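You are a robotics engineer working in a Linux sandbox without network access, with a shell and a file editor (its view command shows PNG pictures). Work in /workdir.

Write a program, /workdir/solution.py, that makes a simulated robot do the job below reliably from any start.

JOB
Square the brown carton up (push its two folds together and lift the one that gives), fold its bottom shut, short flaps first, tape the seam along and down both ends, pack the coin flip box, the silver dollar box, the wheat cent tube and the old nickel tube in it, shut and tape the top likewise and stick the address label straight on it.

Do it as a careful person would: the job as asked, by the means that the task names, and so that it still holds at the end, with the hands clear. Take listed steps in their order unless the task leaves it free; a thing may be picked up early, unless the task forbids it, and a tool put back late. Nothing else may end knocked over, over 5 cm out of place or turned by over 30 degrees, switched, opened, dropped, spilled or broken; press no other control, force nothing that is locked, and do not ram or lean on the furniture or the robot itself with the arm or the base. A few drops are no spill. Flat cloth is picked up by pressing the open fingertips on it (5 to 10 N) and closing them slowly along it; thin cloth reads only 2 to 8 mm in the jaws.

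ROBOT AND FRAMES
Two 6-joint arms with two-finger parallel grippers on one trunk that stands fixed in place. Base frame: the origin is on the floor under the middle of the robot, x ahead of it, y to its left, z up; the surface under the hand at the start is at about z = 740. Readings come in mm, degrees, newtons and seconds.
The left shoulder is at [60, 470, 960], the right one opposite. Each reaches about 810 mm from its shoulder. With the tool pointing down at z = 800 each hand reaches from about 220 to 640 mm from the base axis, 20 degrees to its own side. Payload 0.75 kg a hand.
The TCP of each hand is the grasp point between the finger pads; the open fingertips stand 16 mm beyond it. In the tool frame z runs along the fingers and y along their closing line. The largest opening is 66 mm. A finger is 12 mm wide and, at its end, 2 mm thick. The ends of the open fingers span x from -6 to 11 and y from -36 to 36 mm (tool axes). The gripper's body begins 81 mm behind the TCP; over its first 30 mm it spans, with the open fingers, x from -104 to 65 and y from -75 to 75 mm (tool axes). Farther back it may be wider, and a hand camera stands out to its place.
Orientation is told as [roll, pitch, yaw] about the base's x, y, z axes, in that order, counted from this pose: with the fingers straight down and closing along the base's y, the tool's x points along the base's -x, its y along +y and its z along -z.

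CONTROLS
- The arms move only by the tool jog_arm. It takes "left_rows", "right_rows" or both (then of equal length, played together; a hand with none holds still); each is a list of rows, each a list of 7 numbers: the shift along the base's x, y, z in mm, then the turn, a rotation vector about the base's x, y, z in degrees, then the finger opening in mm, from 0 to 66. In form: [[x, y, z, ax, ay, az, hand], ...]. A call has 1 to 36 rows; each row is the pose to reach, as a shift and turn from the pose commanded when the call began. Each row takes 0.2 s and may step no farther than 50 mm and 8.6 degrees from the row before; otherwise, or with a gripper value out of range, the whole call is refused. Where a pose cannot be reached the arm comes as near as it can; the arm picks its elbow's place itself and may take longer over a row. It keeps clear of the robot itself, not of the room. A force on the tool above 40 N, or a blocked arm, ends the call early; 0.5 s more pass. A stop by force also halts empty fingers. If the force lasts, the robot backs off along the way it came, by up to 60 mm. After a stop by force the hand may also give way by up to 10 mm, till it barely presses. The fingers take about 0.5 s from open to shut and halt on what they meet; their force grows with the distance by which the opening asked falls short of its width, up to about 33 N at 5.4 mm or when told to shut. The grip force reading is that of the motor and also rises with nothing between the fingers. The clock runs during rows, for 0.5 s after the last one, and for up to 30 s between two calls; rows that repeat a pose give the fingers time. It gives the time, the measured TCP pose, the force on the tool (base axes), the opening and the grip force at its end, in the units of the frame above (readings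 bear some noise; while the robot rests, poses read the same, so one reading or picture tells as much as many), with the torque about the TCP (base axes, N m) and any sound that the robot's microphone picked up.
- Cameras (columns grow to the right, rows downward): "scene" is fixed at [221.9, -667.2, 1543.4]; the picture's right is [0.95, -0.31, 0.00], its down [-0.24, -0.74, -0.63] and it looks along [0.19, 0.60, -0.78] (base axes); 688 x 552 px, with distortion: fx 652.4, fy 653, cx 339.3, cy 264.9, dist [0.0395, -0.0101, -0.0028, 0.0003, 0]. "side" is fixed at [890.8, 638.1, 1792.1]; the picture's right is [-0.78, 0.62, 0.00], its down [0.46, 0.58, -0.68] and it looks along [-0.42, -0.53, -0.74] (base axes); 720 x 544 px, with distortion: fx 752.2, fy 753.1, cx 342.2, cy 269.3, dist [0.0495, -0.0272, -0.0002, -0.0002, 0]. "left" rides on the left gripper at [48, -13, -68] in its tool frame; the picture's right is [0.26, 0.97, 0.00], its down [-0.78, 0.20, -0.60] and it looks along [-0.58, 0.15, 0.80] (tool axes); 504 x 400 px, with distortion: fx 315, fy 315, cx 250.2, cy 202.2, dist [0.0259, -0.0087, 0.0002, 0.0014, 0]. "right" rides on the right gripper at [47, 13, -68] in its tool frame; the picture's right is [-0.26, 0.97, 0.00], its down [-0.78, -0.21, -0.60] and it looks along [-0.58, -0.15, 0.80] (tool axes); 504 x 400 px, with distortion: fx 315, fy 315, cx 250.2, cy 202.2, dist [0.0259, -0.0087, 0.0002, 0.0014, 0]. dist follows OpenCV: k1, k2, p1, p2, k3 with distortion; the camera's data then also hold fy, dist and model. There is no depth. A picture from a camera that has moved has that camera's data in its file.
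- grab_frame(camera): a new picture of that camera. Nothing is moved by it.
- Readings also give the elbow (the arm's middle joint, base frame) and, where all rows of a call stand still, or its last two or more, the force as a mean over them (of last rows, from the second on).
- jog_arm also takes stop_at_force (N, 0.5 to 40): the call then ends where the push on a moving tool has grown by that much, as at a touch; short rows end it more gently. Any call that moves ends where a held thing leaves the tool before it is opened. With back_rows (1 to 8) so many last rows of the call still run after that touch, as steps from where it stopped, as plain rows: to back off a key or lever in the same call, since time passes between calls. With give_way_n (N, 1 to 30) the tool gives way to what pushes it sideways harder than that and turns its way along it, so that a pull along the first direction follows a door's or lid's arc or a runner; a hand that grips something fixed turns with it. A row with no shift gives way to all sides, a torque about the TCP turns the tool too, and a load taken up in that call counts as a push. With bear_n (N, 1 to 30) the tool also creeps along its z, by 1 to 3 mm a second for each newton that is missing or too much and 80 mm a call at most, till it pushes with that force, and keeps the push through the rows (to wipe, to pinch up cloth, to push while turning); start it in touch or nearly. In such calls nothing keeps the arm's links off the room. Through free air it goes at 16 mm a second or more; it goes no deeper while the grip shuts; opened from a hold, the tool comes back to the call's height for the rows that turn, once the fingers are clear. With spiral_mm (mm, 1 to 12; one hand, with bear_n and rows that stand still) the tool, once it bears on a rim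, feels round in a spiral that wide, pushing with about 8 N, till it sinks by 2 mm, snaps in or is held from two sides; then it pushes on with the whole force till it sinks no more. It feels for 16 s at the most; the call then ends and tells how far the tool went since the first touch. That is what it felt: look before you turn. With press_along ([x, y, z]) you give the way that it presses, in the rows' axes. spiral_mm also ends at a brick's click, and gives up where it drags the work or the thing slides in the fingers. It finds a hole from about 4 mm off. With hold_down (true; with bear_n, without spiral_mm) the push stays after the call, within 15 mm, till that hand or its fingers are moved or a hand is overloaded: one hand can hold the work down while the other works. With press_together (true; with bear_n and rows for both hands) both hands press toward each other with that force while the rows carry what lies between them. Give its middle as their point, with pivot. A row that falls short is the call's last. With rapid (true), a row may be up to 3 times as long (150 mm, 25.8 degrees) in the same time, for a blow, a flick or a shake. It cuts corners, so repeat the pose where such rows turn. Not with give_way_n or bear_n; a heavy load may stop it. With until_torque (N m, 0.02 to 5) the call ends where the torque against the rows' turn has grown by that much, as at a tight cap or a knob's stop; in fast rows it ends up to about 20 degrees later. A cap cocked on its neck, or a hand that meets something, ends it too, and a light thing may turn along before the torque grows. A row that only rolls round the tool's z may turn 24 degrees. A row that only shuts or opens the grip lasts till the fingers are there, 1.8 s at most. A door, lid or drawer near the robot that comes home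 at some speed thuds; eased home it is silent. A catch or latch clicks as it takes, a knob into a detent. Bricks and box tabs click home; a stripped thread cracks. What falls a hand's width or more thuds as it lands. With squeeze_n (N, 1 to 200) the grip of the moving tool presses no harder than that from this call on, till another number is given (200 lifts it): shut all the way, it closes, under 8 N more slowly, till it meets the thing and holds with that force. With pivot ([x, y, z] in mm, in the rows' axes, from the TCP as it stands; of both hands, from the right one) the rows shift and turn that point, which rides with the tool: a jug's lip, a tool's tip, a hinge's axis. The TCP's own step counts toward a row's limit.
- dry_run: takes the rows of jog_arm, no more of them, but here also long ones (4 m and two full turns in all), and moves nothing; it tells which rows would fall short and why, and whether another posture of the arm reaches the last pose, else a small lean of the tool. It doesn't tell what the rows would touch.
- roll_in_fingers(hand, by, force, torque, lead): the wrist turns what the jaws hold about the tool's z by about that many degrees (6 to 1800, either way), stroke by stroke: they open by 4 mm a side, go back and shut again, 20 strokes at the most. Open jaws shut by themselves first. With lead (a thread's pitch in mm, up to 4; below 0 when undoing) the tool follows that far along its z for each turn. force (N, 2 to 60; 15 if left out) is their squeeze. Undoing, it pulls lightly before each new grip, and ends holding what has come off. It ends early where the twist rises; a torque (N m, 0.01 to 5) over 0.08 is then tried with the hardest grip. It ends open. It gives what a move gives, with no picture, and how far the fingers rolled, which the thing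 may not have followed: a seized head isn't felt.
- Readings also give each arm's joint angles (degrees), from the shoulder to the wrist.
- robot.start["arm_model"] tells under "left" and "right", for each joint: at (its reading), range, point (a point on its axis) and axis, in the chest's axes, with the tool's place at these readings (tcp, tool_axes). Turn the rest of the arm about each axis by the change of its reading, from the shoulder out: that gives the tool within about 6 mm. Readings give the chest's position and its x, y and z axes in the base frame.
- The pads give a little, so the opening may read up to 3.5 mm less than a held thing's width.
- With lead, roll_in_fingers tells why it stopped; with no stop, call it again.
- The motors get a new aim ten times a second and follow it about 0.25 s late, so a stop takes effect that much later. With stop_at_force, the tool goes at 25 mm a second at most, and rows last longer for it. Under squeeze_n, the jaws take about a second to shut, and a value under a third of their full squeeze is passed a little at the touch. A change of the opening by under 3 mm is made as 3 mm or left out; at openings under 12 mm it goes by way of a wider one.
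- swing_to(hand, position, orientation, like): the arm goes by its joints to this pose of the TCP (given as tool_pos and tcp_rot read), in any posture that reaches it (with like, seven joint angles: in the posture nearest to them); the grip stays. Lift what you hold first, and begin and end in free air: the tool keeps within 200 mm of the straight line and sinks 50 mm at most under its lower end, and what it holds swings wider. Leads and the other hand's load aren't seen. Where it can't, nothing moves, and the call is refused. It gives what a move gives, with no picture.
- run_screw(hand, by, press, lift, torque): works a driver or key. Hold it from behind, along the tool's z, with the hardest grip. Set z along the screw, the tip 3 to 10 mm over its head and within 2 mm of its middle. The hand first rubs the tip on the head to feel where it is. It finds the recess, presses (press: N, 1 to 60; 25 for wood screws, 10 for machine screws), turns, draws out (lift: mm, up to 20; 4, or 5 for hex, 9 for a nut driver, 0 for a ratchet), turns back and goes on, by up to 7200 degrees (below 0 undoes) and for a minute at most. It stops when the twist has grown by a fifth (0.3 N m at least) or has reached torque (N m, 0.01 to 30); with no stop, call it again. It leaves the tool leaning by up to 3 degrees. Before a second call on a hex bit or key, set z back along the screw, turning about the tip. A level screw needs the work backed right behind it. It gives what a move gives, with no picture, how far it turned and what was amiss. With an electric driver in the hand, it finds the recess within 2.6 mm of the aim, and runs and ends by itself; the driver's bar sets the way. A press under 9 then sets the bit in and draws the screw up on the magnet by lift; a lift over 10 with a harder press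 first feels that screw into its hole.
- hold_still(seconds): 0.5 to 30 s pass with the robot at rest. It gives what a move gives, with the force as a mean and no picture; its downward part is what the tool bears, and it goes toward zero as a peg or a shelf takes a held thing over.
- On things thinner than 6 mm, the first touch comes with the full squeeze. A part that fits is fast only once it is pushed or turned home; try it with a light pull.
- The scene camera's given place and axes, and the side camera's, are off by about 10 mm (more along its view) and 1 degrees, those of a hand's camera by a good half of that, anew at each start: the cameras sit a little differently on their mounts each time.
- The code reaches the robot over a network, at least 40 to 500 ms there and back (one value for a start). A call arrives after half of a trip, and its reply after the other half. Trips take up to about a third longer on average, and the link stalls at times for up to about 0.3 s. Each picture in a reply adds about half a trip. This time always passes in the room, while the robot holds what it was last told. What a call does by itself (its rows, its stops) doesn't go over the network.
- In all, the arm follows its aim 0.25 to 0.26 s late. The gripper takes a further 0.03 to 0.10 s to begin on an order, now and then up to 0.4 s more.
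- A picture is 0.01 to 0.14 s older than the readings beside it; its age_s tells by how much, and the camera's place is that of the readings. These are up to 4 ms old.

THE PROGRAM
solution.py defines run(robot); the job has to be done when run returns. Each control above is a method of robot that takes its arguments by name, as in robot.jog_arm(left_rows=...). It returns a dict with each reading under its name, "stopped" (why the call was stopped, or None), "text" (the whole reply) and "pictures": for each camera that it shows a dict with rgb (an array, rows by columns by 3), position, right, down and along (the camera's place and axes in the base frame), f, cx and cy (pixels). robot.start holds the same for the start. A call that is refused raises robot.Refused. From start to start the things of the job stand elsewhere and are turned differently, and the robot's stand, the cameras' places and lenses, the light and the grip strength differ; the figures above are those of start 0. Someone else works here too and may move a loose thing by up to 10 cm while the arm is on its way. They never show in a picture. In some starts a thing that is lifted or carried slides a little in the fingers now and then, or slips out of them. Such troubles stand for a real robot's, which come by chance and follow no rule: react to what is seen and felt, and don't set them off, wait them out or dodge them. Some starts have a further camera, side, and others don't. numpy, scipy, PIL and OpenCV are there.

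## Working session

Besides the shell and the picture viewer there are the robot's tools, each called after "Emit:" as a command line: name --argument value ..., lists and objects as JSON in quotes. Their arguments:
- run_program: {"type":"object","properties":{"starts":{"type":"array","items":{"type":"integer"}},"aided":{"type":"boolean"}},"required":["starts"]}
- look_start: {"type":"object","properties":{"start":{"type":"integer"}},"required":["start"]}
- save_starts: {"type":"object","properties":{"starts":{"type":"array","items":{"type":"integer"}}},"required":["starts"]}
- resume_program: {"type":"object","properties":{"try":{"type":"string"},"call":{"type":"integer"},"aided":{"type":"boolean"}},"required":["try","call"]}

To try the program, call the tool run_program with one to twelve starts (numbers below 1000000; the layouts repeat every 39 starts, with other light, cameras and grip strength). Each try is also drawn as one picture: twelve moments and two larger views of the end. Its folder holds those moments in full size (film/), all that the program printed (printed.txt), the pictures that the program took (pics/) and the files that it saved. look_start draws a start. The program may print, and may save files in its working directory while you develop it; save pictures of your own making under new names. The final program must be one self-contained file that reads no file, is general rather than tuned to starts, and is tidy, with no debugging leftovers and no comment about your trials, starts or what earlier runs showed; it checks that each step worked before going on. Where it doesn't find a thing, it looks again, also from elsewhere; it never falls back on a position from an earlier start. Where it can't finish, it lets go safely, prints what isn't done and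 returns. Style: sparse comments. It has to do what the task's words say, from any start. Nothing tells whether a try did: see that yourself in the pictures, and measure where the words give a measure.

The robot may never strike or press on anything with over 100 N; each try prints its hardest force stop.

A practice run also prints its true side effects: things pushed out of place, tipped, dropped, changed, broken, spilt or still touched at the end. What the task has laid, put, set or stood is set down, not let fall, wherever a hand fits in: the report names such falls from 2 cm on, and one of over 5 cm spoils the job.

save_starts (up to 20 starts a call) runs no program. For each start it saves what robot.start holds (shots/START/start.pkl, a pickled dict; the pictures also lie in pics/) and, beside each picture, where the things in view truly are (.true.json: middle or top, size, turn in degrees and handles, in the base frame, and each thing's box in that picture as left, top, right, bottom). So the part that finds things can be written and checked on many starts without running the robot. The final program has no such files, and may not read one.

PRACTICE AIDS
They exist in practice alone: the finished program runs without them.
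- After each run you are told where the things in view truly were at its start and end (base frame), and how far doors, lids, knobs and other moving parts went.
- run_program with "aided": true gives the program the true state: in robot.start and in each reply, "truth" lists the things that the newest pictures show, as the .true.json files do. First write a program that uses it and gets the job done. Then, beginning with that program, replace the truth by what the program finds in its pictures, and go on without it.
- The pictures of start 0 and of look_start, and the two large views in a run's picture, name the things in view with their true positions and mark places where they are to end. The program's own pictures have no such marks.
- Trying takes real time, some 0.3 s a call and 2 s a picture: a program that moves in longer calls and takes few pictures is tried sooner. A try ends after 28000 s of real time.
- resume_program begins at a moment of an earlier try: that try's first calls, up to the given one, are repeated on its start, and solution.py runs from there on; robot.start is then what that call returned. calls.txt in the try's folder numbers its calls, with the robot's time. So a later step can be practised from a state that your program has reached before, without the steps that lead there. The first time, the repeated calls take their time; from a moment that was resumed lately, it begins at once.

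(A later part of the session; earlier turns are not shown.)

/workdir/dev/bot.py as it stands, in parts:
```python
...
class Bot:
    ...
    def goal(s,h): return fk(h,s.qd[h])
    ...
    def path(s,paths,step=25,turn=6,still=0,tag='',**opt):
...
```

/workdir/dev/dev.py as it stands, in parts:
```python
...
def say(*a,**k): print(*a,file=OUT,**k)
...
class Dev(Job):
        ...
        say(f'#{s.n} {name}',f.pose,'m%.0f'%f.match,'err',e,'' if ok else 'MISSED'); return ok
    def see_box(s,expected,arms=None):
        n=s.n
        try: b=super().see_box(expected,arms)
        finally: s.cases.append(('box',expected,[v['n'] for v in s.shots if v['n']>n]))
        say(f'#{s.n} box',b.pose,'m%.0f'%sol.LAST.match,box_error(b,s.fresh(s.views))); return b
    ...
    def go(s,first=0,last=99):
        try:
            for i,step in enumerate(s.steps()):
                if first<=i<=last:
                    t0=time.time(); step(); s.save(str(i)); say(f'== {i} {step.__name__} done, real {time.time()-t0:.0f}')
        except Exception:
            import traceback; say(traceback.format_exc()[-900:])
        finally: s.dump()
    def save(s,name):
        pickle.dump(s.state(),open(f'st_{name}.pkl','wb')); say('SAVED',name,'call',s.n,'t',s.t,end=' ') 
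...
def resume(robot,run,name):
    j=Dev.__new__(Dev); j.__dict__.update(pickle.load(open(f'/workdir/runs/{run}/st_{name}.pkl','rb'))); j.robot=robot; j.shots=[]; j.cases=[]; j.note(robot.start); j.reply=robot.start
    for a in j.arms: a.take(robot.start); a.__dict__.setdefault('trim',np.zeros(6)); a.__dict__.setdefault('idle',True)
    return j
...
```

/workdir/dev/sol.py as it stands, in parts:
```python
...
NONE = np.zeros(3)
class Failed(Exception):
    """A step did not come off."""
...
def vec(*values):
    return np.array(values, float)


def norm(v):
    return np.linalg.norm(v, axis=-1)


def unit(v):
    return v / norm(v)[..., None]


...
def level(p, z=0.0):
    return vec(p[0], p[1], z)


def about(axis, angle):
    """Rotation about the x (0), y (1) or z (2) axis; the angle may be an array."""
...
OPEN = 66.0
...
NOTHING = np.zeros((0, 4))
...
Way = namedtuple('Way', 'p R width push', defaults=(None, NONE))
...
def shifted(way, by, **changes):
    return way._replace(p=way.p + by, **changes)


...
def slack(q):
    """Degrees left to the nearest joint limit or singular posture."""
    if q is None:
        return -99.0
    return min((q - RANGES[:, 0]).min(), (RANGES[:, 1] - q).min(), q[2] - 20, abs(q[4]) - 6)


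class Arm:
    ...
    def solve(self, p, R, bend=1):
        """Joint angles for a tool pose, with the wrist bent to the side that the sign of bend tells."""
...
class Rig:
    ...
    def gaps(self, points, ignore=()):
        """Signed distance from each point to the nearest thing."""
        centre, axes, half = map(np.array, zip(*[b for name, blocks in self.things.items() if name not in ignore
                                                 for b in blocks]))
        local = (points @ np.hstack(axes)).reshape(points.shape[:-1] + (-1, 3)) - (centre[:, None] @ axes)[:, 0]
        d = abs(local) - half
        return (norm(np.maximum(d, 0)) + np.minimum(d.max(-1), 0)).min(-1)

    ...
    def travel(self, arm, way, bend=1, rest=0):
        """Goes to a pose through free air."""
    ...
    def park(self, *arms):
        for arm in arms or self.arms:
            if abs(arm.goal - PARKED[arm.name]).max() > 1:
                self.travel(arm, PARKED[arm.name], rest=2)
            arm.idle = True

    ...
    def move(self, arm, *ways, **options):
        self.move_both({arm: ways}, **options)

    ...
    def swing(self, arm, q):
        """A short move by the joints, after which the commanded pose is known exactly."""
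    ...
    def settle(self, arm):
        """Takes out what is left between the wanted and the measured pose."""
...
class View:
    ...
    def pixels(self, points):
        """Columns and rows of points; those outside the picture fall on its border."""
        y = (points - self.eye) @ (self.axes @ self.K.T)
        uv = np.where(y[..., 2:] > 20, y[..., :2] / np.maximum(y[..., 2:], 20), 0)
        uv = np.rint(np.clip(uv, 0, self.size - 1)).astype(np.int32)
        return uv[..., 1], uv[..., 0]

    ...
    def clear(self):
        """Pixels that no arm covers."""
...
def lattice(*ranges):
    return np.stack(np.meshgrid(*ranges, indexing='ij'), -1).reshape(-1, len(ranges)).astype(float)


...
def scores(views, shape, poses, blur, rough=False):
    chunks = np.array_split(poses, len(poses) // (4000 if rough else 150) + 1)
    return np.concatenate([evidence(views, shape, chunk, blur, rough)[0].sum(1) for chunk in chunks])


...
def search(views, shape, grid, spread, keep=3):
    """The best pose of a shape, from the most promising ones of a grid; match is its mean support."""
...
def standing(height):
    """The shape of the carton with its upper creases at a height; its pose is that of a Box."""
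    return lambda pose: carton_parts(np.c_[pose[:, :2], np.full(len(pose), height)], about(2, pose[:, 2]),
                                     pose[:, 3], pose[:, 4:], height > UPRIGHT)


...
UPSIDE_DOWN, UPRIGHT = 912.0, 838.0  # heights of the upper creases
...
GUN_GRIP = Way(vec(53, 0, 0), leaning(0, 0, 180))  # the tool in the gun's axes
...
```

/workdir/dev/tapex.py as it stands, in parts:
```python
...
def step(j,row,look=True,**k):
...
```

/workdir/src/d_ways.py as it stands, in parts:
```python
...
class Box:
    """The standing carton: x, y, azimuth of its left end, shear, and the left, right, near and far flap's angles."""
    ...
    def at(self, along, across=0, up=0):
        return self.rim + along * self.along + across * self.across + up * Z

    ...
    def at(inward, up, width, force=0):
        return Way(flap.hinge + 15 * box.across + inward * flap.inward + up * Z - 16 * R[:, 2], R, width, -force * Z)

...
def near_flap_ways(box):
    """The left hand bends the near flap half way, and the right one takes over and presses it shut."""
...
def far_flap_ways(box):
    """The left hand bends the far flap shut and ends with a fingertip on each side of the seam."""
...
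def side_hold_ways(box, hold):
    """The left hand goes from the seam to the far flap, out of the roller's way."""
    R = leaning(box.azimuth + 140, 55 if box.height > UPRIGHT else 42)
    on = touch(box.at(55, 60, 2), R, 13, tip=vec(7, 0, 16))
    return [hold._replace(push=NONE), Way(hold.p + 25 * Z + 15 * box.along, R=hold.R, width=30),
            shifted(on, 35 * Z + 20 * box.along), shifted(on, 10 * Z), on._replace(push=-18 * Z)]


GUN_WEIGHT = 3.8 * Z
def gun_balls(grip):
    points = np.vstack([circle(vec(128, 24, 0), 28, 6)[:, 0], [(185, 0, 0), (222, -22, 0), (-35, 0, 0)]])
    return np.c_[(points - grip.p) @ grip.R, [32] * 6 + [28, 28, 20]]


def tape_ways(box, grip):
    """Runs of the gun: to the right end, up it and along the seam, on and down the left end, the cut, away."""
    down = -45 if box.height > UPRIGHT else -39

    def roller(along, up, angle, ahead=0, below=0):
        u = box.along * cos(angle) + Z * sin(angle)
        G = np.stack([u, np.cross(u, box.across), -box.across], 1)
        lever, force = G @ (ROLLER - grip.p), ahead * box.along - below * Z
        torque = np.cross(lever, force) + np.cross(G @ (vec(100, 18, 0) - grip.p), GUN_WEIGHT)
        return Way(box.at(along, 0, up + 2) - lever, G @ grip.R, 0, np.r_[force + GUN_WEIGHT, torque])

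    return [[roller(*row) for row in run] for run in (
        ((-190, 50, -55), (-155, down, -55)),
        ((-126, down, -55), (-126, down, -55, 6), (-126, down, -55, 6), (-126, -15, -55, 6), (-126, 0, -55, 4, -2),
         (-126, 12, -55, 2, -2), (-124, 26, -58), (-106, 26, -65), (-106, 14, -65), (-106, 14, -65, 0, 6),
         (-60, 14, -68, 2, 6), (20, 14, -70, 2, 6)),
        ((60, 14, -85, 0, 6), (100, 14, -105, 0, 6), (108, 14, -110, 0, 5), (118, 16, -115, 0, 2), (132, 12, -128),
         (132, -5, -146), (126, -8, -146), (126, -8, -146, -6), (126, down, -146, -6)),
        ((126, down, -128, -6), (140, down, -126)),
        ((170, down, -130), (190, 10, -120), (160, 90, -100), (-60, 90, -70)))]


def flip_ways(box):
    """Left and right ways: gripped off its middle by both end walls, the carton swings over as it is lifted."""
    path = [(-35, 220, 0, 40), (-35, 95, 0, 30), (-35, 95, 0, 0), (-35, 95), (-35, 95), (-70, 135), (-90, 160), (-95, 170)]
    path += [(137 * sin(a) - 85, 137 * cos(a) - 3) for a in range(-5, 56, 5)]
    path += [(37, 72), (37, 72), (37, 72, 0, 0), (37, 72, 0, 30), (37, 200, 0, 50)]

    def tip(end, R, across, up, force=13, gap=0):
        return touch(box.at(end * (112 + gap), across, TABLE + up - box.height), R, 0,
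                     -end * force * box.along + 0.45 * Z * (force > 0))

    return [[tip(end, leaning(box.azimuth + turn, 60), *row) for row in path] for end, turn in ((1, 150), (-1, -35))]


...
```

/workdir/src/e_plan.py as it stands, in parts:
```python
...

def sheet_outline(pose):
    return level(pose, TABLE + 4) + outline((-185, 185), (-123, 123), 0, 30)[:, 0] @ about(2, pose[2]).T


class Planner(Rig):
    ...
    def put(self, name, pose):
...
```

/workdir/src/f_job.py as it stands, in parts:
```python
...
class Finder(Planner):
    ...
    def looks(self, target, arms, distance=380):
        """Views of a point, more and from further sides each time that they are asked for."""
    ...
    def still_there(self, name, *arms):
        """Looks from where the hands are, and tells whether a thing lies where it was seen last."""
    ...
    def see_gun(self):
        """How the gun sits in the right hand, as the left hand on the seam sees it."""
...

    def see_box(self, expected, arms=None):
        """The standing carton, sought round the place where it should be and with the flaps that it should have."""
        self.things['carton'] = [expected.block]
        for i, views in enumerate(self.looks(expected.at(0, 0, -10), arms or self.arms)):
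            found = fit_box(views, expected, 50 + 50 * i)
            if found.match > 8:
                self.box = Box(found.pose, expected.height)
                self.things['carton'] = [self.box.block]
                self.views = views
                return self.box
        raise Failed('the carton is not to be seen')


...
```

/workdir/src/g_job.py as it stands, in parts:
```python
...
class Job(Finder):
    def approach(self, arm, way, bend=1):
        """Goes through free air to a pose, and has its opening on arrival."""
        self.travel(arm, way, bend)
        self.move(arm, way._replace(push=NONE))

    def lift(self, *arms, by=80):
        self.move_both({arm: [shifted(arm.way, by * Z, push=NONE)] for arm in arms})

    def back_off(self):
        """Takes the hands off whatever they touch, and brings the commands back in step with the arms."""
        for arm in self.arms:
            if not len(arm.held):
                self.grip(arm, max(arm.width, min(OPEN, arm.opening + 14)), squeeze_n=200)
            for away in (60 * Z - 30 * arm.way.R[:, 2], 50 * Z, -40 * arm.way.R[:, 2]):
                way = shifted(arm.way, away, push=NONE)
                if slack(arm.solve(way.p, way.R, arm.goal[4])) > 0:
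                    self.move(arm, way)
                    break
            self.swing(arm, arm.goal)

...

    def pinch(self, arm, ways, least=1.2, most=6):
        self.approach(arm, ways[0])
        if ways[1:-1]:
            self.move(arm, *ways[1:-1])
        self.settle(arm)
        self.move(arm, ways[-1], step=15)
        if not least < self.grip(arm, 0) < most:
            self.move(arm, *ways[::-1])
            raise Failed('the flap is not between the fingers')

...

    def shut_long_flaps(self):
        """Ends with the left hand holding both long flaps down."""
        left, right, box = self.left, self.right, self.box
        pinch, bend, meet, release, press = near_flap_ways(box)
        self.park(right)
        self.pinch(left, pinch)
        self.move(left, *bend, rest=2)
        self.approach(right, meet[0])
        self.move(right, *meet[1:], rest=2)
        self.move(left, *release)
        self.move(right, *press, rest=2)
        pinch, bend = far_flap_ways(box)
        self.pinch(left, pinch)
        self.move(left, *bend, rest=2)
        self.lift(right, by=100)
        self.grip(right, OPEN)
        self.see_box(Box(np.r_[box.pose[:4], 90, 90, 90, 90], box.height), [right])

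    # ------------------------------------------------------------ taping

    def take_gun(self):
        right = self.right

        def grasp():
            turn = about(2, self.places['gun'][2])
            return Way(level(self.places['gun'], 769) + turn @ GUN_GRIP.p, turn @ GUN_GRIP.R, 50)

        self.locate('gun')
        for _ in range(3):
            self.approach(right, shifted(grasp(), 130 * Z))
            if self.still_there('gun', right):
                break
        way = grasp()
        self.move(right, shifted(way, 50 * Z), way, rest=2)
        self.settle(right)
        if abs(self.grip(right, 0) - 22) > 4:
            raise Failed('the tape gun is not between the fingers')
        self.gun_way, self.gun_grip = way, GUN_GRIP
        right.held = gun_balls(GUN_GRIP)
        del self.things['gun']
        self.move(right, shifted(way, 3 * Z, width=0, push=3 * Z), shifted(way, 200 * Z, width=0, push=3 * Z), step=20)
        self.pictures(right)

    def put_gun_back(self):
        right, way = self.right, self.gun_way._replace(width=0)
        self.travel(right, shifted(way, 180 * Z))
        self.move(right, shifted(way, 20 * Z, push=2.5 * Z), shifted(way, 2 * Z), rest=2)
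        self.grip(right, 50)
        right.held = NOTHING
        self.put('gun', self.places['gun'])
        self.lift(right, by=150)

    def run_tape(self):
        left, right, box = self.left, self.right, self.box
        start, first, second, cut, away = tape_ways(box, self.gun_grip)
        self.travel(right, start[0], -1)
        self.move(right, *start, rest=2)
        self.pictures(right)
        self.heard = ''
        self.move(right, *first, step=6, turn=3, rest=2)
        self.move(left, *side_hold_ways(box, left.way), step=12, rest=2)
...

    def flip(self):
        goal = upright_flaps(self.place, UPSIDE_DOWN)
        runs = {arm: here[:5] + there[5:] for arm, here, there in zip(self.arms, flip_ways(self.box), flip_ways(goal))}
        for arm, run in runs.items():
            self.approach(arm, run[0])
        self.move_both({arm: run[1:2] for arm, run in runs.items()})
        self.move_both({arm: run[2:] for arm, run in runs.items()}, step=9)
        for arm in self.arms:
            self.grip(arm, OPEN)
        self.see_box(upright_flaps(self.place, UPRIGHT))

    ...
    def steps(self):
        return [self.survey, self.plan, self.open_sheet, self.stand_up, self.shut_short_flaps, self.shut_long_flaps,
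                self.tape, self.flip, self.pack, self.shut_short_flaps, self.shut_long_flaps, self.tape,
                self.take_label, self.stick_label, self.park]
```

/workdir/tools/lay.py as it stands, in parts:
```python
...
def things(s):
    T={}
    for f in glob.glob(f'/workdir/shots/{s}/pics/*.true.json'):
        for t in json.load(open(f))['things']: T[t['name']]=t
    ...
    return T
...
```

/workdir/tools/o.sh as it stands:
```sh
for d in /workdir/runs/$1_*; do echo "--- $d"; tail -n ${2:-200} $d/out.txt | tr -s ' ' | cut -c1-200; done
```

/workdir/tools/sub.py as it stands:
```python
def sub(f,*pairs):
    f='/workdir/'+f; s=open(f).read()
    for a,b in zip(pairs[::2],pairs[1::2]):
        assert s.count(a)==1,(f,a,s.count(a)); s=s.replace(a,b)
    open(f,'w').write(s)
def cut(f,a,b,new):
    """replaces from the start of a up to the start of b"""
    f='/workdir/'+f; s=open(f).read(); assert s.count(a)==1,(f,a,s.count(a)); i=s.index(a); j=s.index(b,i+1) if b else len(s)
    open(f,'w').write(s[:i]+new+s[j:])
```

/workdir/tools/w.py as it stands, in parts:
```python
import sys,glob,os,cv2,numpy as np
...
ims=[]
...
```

View /workdir/v/a.jpg

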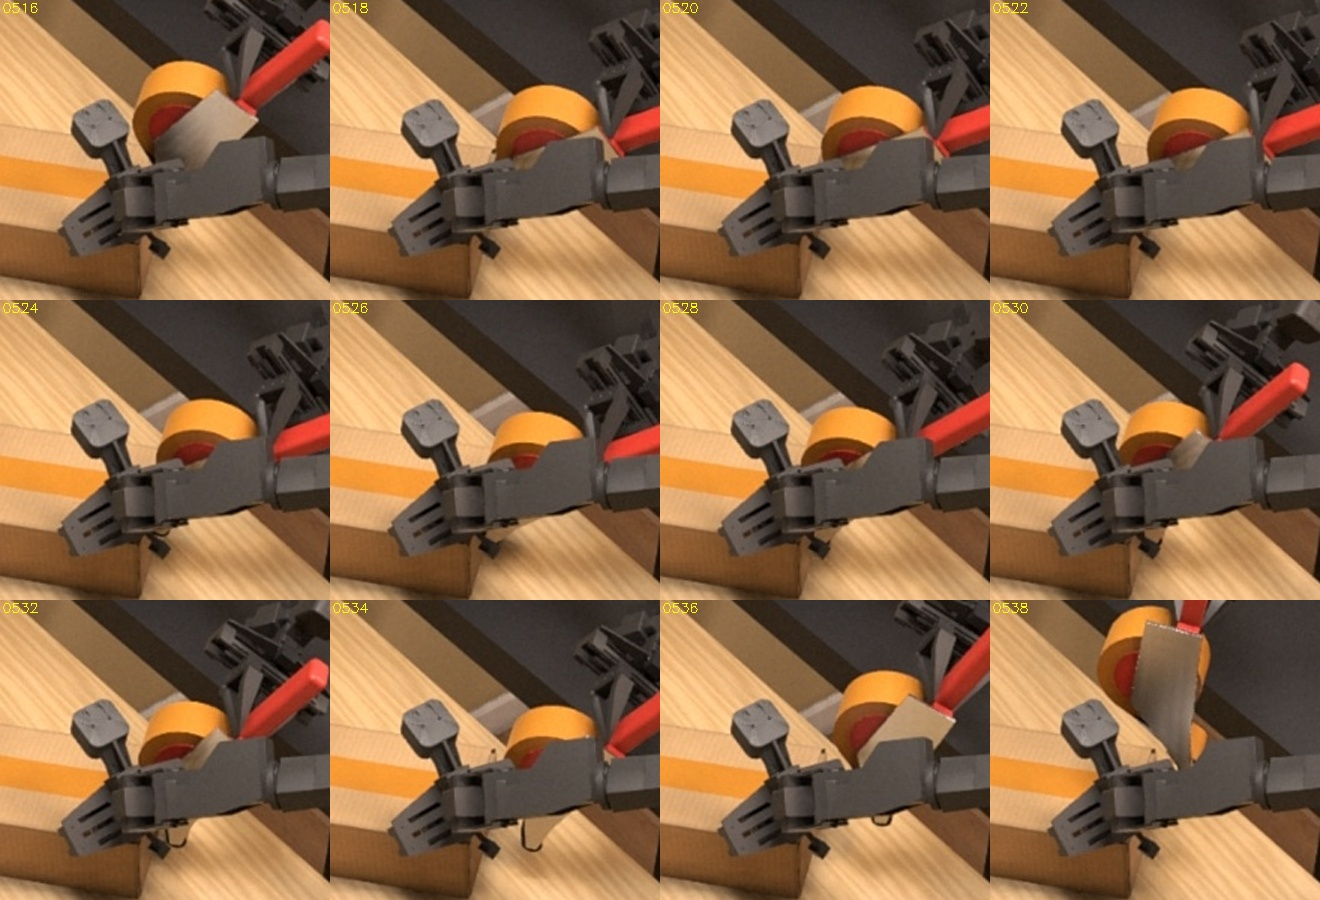

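```bash
cd /workdir; python3 - <<'E'
import sys; sys.path.insert(0,'tools')
from sub import *
sub('src/d_ways.py',"    down = -45 if box.height > UPRIGHT else -39\n\n","")
cut('src/d_ways.py',"    return [[roller(*row) for row in run] for run in (","def flip_ways",'''    return [[roller(*row) for row in run] for run in (
        ((-170, 55, -55), (-155, -39, -55)),
        ((-128, -39, -55), (-128, -39, -55, 6), (-128, -39, -55, 6), (-128, -15, -55, 6), (-128, 0, -55, 4, -2),
         (-128, 12, -55, 2, -2), (-124, 24, -58), (-108, 24, -65), (-108, 14, -65), (-108, 14, -65, 0, 6),
         (-60, 14, -68, 1, 6), (20, 14, -70, 1, 6)),
        ((60, 14, -85, 1, 6), (100, 14, -105, 1, 6), (108, 14, -110, 1, 5), (118, 16, -115, 0, 2), (132, 12, -128),
         (132, -5, -146), (124, -8, -146), (124, -8, -146, -7), (124, -8, -146, -7), (124, -40, -146, -7)),
        ((124, -40, -127, -6), (140, -40, -125)),
        ((170, -38, -130), (190, 10, -120), (160, 90, -100), (-60, 90, -70)))]


''')
cut('src/f_job.py',"    def see_box(self",None,'''    def see_box(self, expected, arms=None, shut=False):
        """The standing carton, sought round the place where it should be and with the flaps that it should have."""
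        self.things['carton'] = [expected.block]
        for i, views in enumerate(self.looks(expected.at(0, 0, -10), arms or self.arms)):
            found = fit_box(views, expected, 50 + 50 * i, shut)
            if found.match > 8:
                self.box = Box(found.pose, expected.height)
                self.things['carton'] = [self.box.block]
                self.views = views
                return self.box
        raise Failed('the carton is not to be seen')


def fit_box(views, expected, reach, shut):
    shape, loose = standing(expected.height), vec(1, 1, 1, 1, *[not shut] * 4)
    shifts = np.arange(-reach, reach + 1, 10)
    grid = expected.pose + lattice(shifts, shifts, np.arange(-reach, reach + 1, 10) / 2, *[[0]] * 5)
    pose = search(views, shape, grid, vec(6, 6, 3, 3, 4, 4, 4, 4) * loose, keep=2).pose
    for i in () if shut else range(4, 8):
        scan = np.tile(pose, (64, 1))
        scan[:, i] = np.linspace(-30, 159, 64)
        pose = scan[scores(views, shape, scan, 2).argmax()]
    return search(views, shape, pose[None], vec(2, 2, 1, 1.5, 2, 2, 2, 2) * loose, keep=1)


def tape_contrast(views, box, points, normal):
    """How much the carton's colour at points of the seam differs from that beside them; nan where unseen."""
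    contrast = np.full(len(points), np.nan)
    for view in views:
        rows, columns = view.pixels(points[:, None] + vec(-14, -8, 8, 14, -44, -38, 38, 44)[:, None] * box.across)
        colour = np.log(cv2.GaussianBlur(view.rgb, (0, 0), 0.8)[rows, columns] + 10.0)
        seen = view.clear[rows, columns].all(1) & (unit(view.eye - points) @ normal > 0.2)
        sides = [norm(np.median(colour[:, :4], 1) - colour[:, side].mean(1)) for side in (slice(4, 6), slice(6, 8))]
        contrast = np.fmax(contrast, np.where(seen, np.minimum(*sides), np.nan))
    return contrast
''')
cut('src/g_job.py',"    def back_off(self):","    def pinch(self",'''    def back_off(self, *arms):
        """Takes the hands off whatever they touch, and brings the commands back in step with the arms."""
        for arm in arms or self.arms:
            if arm.idle:
                continue
            if not len(arm.held):
                self.grip(arm, max(arm.width, min(OPEN, arm.opening + 14)), squeeze_n=200)
            for away in (60 * Z - 30 * arm.way.R[:, 2], 50 * Z, -40 * arm.way.R[:, 2]):
                way = shifted(arm.way, away, push=NONE)
                if slack(arm.solve(way.p, way.R, arm.goal[4])) > 0:
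                    self.move(arm, way)
                    break
            self.swing(arm, arm.goal)

    def attempt(self, step, *arguments, tries=3, arms=(), then=None):
        """Tries a step until it comes off; after a failure the arms back off, and then something else may be done."""
        for left in reversed(range(tries)):
            try:
                return step(*arguments)
            except Failed as trouble:
                say('  TROUBLE', step.__name__, trouble)
                if not left:
                    raise
                self.back_off(*arms)
                if then:
                    then()

''')
cut('src/g_job.py',"    def shut_long_flaps(self):","    # ------------------------------------------------------------ taping",'''    def shut_long_flaps(self):
        """Ends with the left hand holding both long flaps down."""
        left, right, box = self.left, self.right, self.box
        pinch, bend, meet, release, press = near_flap_ways(box)
        self.park(right)
        self.pinch(left, pinch)
        self.move(left, *bend, rest=2)
        self.approach(right, meet[0])
        self.move(right, *meet[1:], rest=2)
        self.move(left, *release)
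        self.move(right, *press, rest=2)
        pinch, bend = far_flap_ways(box)
        self.pinch(left, pinch)
        self.move(left, *bend, rest=2)
        self.lift(right, by=100)
        self.grip(right, OPEN)
        self.see_box(shut(box), [right])
        if min(self.box.pose[6:]) < 72:
            raise Failed('a long flap stands open')

    def hold_seam(self):
        hold = far_flap_ways(self.box)[1][-1]
        self.approach(self.left, shifted(hold, 70 * Z))
        self.move(self.left, shifted(hold, 10 * Z, push=NONE), hold, step=15, rest=2)

    def look_again(self):
        for arm in self.arms:
            self.grip(arm, OPEN)
        self.see_box(self.box)

''')
cut('src/g_job.py',"    def take_gun(self):","    def flip(self):",'''    def take_gun(self):
        right = self.right

        def grasp():
            turn = about(2, self.places['gun'][2])
            return Way(level(self.places['gun'], 769) + turn @ GUN_GRIP.p, turn @ GUN_GRIP.R, 50)

        self.approach(right, shifted(grasp(), 130 * Z))
        if not self.still_there('gun', right):
            raise Failed('the tape gun has been moved')
        way = grasp()
        self.move(right, shifted(way, 50 * Z), way, rest=2)
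        self.settle(right)
        if abs(self.grip(right, 0) - 22) > 4:
            self.move(right, way, shifted(way, 130 * Z))
            self.still_there('gun', right)
            raise Failed('the tape gun is not between the fingers')
        self.gun_way = way._replace(width=0, push=GUN_WEIGHT)
        right.held = gun_balls(GUN_GRIP)
        del self.things['gun']
        self.move(right, shifted(self.gun_way, 3 * Z), shifted(self.gun_way, 30 * Z), step=8, rest=0)
        self.move(right, shifted(self.gun_way, 160 * Z))

    def put_gun_back(self):
        right, way = self.right, self.gun_way
        self.travel(right, shifted(way, 160 * Z))
        self.move(right, shifted(way, 30 * Z), rest=0)
        self.move(right, shifted(way, 2 * Z, push=NONE), step=8, rest=2)
        self.grip(right, 50)
        right.held = NOTHING
        self.put('gun', self.places['gun'])
        self.lift(right, by=130)

    def run_tape(self, grip, first_strip):
        left, right, box = self.left, self.right, self.box
        start, first, second, cut, away = tape_ways(box, grip)
        self.move(right, *start, rest=2)
        self.heard = ''
        self.move(right, *first, step=6, turn=3, rest=2)
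        say('  heard', self.heard.count('rip'), self.heard.count('snap'))
        if first_strip and self.heard.count('rip') < 3:
            raise Failed('the tape does not take')
        self.move(left, *side_hold_ways(box, left.way), step=12, rest=2)
        self.move(right, *second, step=6, turn=3, rest=2)
        say('  heard', self.heard.count('rip'), self.heard.count('snap'))
        self.move(right, *cut, step=6, turn=3, rest=2)
        say('  heard', self.heard.count('rip'), self.heard.count('snap'))
        self.move(right, *away, step=18)

    def present_gun(self):
        """Fetches the gun to the right end of the seam, and tells how it sits in the hand."""
        if len(self.right.held):
            self.put_gun_back()
        self.take_gun()
        self.approach(self.right, tape_ways(self.box, GUN_GRIP)[0][0], -1)
        return self.see_gun()

    def tape(self, first_strip):
        left, right = self.arms
        grip = self.attempt(self.present_gun, tries=5, arms=[right])
        try:
            self.run_tape(grip, first_strip)
        except Failed as trouble:
            say('  TROUBLE', trouble)
            self.back_off(right)
        self.move(left, left.way._replace(push=NONE), shifted(left.way, 60 * Z + 20 * self.box.along, width=OPEN, push=NONE))
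        self.put_gun_back()

    def tape_shares(self):
        """Looks at the shut carton, and tells how much of the right end, the seam and the left end is taped."""
        box = self.see_box(shut(self.box), shut=True)
        shares = []
        for points, normal, arm in (([box.at(-112, 0, -d) for d in (14, 20, 26, 32)], -box.along, self.right),
                                    ([box.at(a, 0, 2) for a in range(-100, 101, 10)], Z, self.right),
                                    ([box.at(112, 0, -d) for d in (14, 20, 26, 32)], box.along, self.left)):
            contrast = tape_contrast(self.views, box, np.array(points), normal)
            say('  tape', (100 * contrast).round())
            shares.append(np.mean(~(contrast < 0.15)))
        return shares

    def close(self):
        """Shuts the long flaps and tapes them, over again where the tape has gaps."""
        first_strip = True
        for _ in range(4):
            self.attempt(self.shut_long_flaps if first_strip else self.hold_seam, then=self.look_again)
            self.tape(first_strip)
            shares = self.tape_shares()
            if min(shares) > 0.95:
                return
            first_strip = shares[1] < 0.3
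            if first_strip:
                self.see_box(self.box)
        raise Failed('the tape does not cover the seam')

''')
sub('src/g_job.py',"""self.shut_short_flaps, self.shut_long_flaps,
                self.tape, self.flip, self.pack, self.shut_short_flaps, self.shut_long_flaps, self.tape,
                self.take_label""","""self.shut_short_flaps, self.close,
                self.flip, self.pack, self.shut_short_flaps, self.close,
                self.take_label""")
sub('src/e_plan.py',"def sheet_outline","""def shut(box):
    return Box(np.r_[box.pose[:4], 90, 90, 90, 90], box.height)


def sheet_outline""")
sub('dev/dev.py',"def see_box(s,expected,arms=None):","def see_box(s,expected,arms=None,**k):","super().see_box(expected,arms)","super().see_box(expected,arms,**k)")
E
python3 tools/build.py; cat > solution.py <<'E'
import sys; sys.path.insert(0,'/workdir/dev')
from tapex import *
def run(robot):
    j=resume(robot,'076_start0','10'); j.left.idle=j.right.idle=False
    j.tape(True); say(j.tape_shares()); j.save('9'); j.watch=('scene',); j.go(10)
E
```

```text
1932 lines
```

Emit:
resume_program --try "076_start0" --call 469 --aided true

```text
start 0: the program ran to its end; ended at 1287 s after 126 calls; force stops 0; side effects: none; picture: runs/080_start0/film.png
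truly, at the start (base frame, mm): brown carton middle [442.0, -169.0, 742.0], turned -94.0 degrees; coin flip box middle [390.0, 138.0, 768.0], turned -101.0 degrees; brown carton inside top [400.0, -166.0, 818.0], turned -94.0 degrees; silver dollar box middle [300.0, 156.0, 761.0], turned -101.0 degrees; wheat cent tube middle [376.0, 288.0, 762.0], turned -101.0 degrees; old nickel tube middle [364.0, 229.0, 762.0], turned -101.0 degrees; address label middle [564.0, 96.0, 815.0], turned -111.0 degrees; goods board middle [360.0, 207.0, 744.0], turned -101.0 degrees; brown carton left bottom flap middle [362.0, -129.0, 748.0], turned to 0.0 degrees (shut 90.0, open 0.0); brown carton front bottom flap middle [356.0, -164.0, 742.0], turned to 0.0 degrees (shut 90.0, open 0.0); brown carton left wall middle [444.0, -134.0, 748.0], turned to 2.0 degrees (shut 90.0, open 0.0); brown carton back bottom flap middle [347.0, -313.0, 751.0], turned to 0.0 degrees (shut 90.0, open 0.0); brown carton back wall middle [433.0, -319.0, 751.0], turned to 178.0 degrees (shut 90.0, open 0.0); label feeder middle [588.0, 87.0, 777.0], turned -111.0 degrees; brown carton left top flap middle [526.0, -139.0, 748.0], turned to 0.0 degrees (shut 90.0, open 0.0); brown carton right bottom flap middle [348.0, -349.0, 744.0], turned to -0.0 degrees (shut 90.0, open 0.0)
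truly, at the end (base frame, mm): brown carton middle [365.0, -215.0, 790.0], turned 133.0 degrees; address label middle [421.0, -158.0, 840.0], turned -138.0 degrees; red tape gun middle [482.0, -568.0, 769.0], turned 20.0 degrees; brown carton left top flap middle [471.0, -217.0, 834.0], turned to 90.0 degrees (shut 90.0, open 0.0); brown carton front top flap middle [393.0, -189.0, 838.0], turned to 90.3 degrees (shut 90.0, open 0.0); brown carton left wall middle [497.0, -245.0, 790.0], turned to 89.3 degrees (shut 90.0, open 0.0); goods board middle [360.0, 207.0, 744.0], turned -101.0 degrees
truly, parts that move: brown carton left bottom flap turns from 90 (shut) to 0 (open) degrees: 0 at the start, 0 to 0 on the way, 0 at the end; brown carton front bottom flap turns from 90 (shut) to 0 (open) degrees: 0 at the start, 0 to 0 on the way, 0 at the end; brown carton left wall turns from 90 (shut) to 0 (open) degrees: 2 at the start, 2 to 89.5 on the way, 89.3 at the end; brown carton back bottom flap turns from 90 (shut) to 0 (open) degrees: 0 at the start, 0 to 90 on the way, 90 at the end; brown carton back wall turns from 90 (shut) to 0 (open) degrees: 178 at the start, 90.5 to 178 on the way, 90.7 at the end; brown carton left top flap turns from 90 (shut) to 0 (open) degrees: 0 at the start, 0 to 90.1 on the way, 90 at the end; brown carton right bottom flap turns from 90 (shut) to 0 (open) degrees: -0 at the start, -0 to -0 on the way, -0 at the end; brown carton right top flap turns from 90 (shut) to 0 (open) degrees: 90.1 at the start, 89.9 to 90.1 on the way, 90 at the end
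```

```bash
cd /workdir; sh tools/o.sh 080 70 | grep -v '^#[0-9]* r ' | cut -c1-150; python3 tools/w.py 080 scene 200 110 500 400 1 4 '3:21'
```

```text
--- /workdir/runs/080_start0
#474 gun [ 377.6 -618.4 18.2] m34 err [-2.4 1.6 1.2] 
 gun in hand [-13.7 30.9] 5.5652175
 TROUBLE present_gun the tape gun sits askew in the fingers
#498 gun [ 390.6 -615.8 20.5] m34 err [-1.4 3.2 1.5] 
 TROUBLE present_gun the tape gun has been moved
#506 gun [ 390. -617.7 19.8] m37 err [-2. 1.3 0.8] 
 gun in hand [2.1 2.7] 20.696833
 heard 5 0
 heard 12 1
 heard 12 2
#539 box [ 434.6 -144.1 131.8 89.4 90. 90. 90. 90. ] m17 true l90(4,23,0) r90(8,21,0) n90(6,23,0) f90(5,21,0)
 tape [nan nan nan nan]
 tape [42. 43. 43. 41. 42. 43. 41. 41. 40. 39. 37. 39. 40. 39. 39. 40. 39. 41. 40. 40. 40.]
 tape [27. 26. 25. 25.]
[np.float64(1.0), np.float64(1.0), np.float64(1.0)]
SAVED 9 call 539 t 1198.3 #540 l [457.6 132.2 885.8] w66.0 F[ 0.6 -0.8 0.3] ([366.0, -215.0, 790.0], 132.0, 90) rt90 ft90 bt90 lt90
#542 l [456. 132.4 884.2] w36.0 F[ 0.6 -0.4 0.9] ([366.0, -215.0, 790.0], 132.0, 90) rt90 ft90 bt90 lt90
#546 feeder [562. 93.9 -20.7] m48 err [-2. -2.1 0.3] 
#547 l [511.4 112.5 821.9] w36.0 F[-3.6 3.6 2.4] ([366.0, -215.0, 790.0], 132.0, 90) bt90 rt90 ft90 lt90
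#549 l [513.2 111.5 833.8] w0.0 F[ 3.8 -2.1 -2.5] ([366.0, -215.0, 790.0], 132.0, 90) bt90 rt90 ft90 lt90
#551 l [476.7 126.1 951.7] w0.0 F[ 4.9 -3.8 -2.4] ([366.0, -215.0, 790.0], 132.0, 90) ft90 rt90 bt90 lt90
SAVED 10 call 555 t 1219.8 == 10 take_label done, real 26
#558 l [ 404. -147.4 967.6] w0.0 F[-0.2 1.6 1.2] ([366.0, -215.0, 790.0], 132.0, 90) ft90 bt90 rt90 lt90 bb90
#560 l [ 387.7 -123.6 866.6] w0.0 F[ 0.6 -1.1 1.6] ([366.0, -215.0, 790.0], 132.0, 90) rt90 bt90 ft90 lt90 bb90
#568 l [ 386. -123.3 861.9] w13.9 F[ 0.7 -1.1 0.6] ([365.0, -214.0, 790.0], 132.0, 90) rt90 lt90 ft90 bt90 bb90
#570 l [342. -74.3 916.7] w13.9 F[ 1.9 -3.5 -2.8] ([365.0, -214.0, 790.0], 132.0, 90) lt90 ft90 bt90 rt90 bb90
#572 l [ 415.1 408.4 1122.5] w13.9 F[ 3.2 -0.5 1.4] ([365.0, -214.0, 790.0], 132.0, 90) lt90 ft90 bt90 rt90 bb90
#580 l [ 412.3 408.7 1122.8] w66.0 F[ 1.1 -0.5 -0.7] ([365.0, -215.0, 790.0], 133.0, 90) rt90 ft90 bt90 lt90 bb90
#584 l [ 165.5 6.2 1154.3] w66.0 F[-0.1 3.7 -1.8] ([365.0, -215.0, 790.0], 133.0, 90) rt90 ft90 bt90 lt90 bb90
#591 box [ 414.5 -162.5 132. 88.3 92.9 66.2 135.9 35.9] m18 true l90(2,-3,0) r90(7,-6,0) n90(4,-3,0) f90(5,-7,0)
SAVED 11 call 591 t 1275.0 == 11 stick_label done, real 86
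#592 l [ 415.2 409.6 1124.3] w66.0 F[3.9 0. 2.7] ([365.0, -215.0, 790.0], 133.0, 90) ft90 rt90 bt90 lt90
SAVED 12 call 595 t 1286.9 == 12 park done, real 8
```

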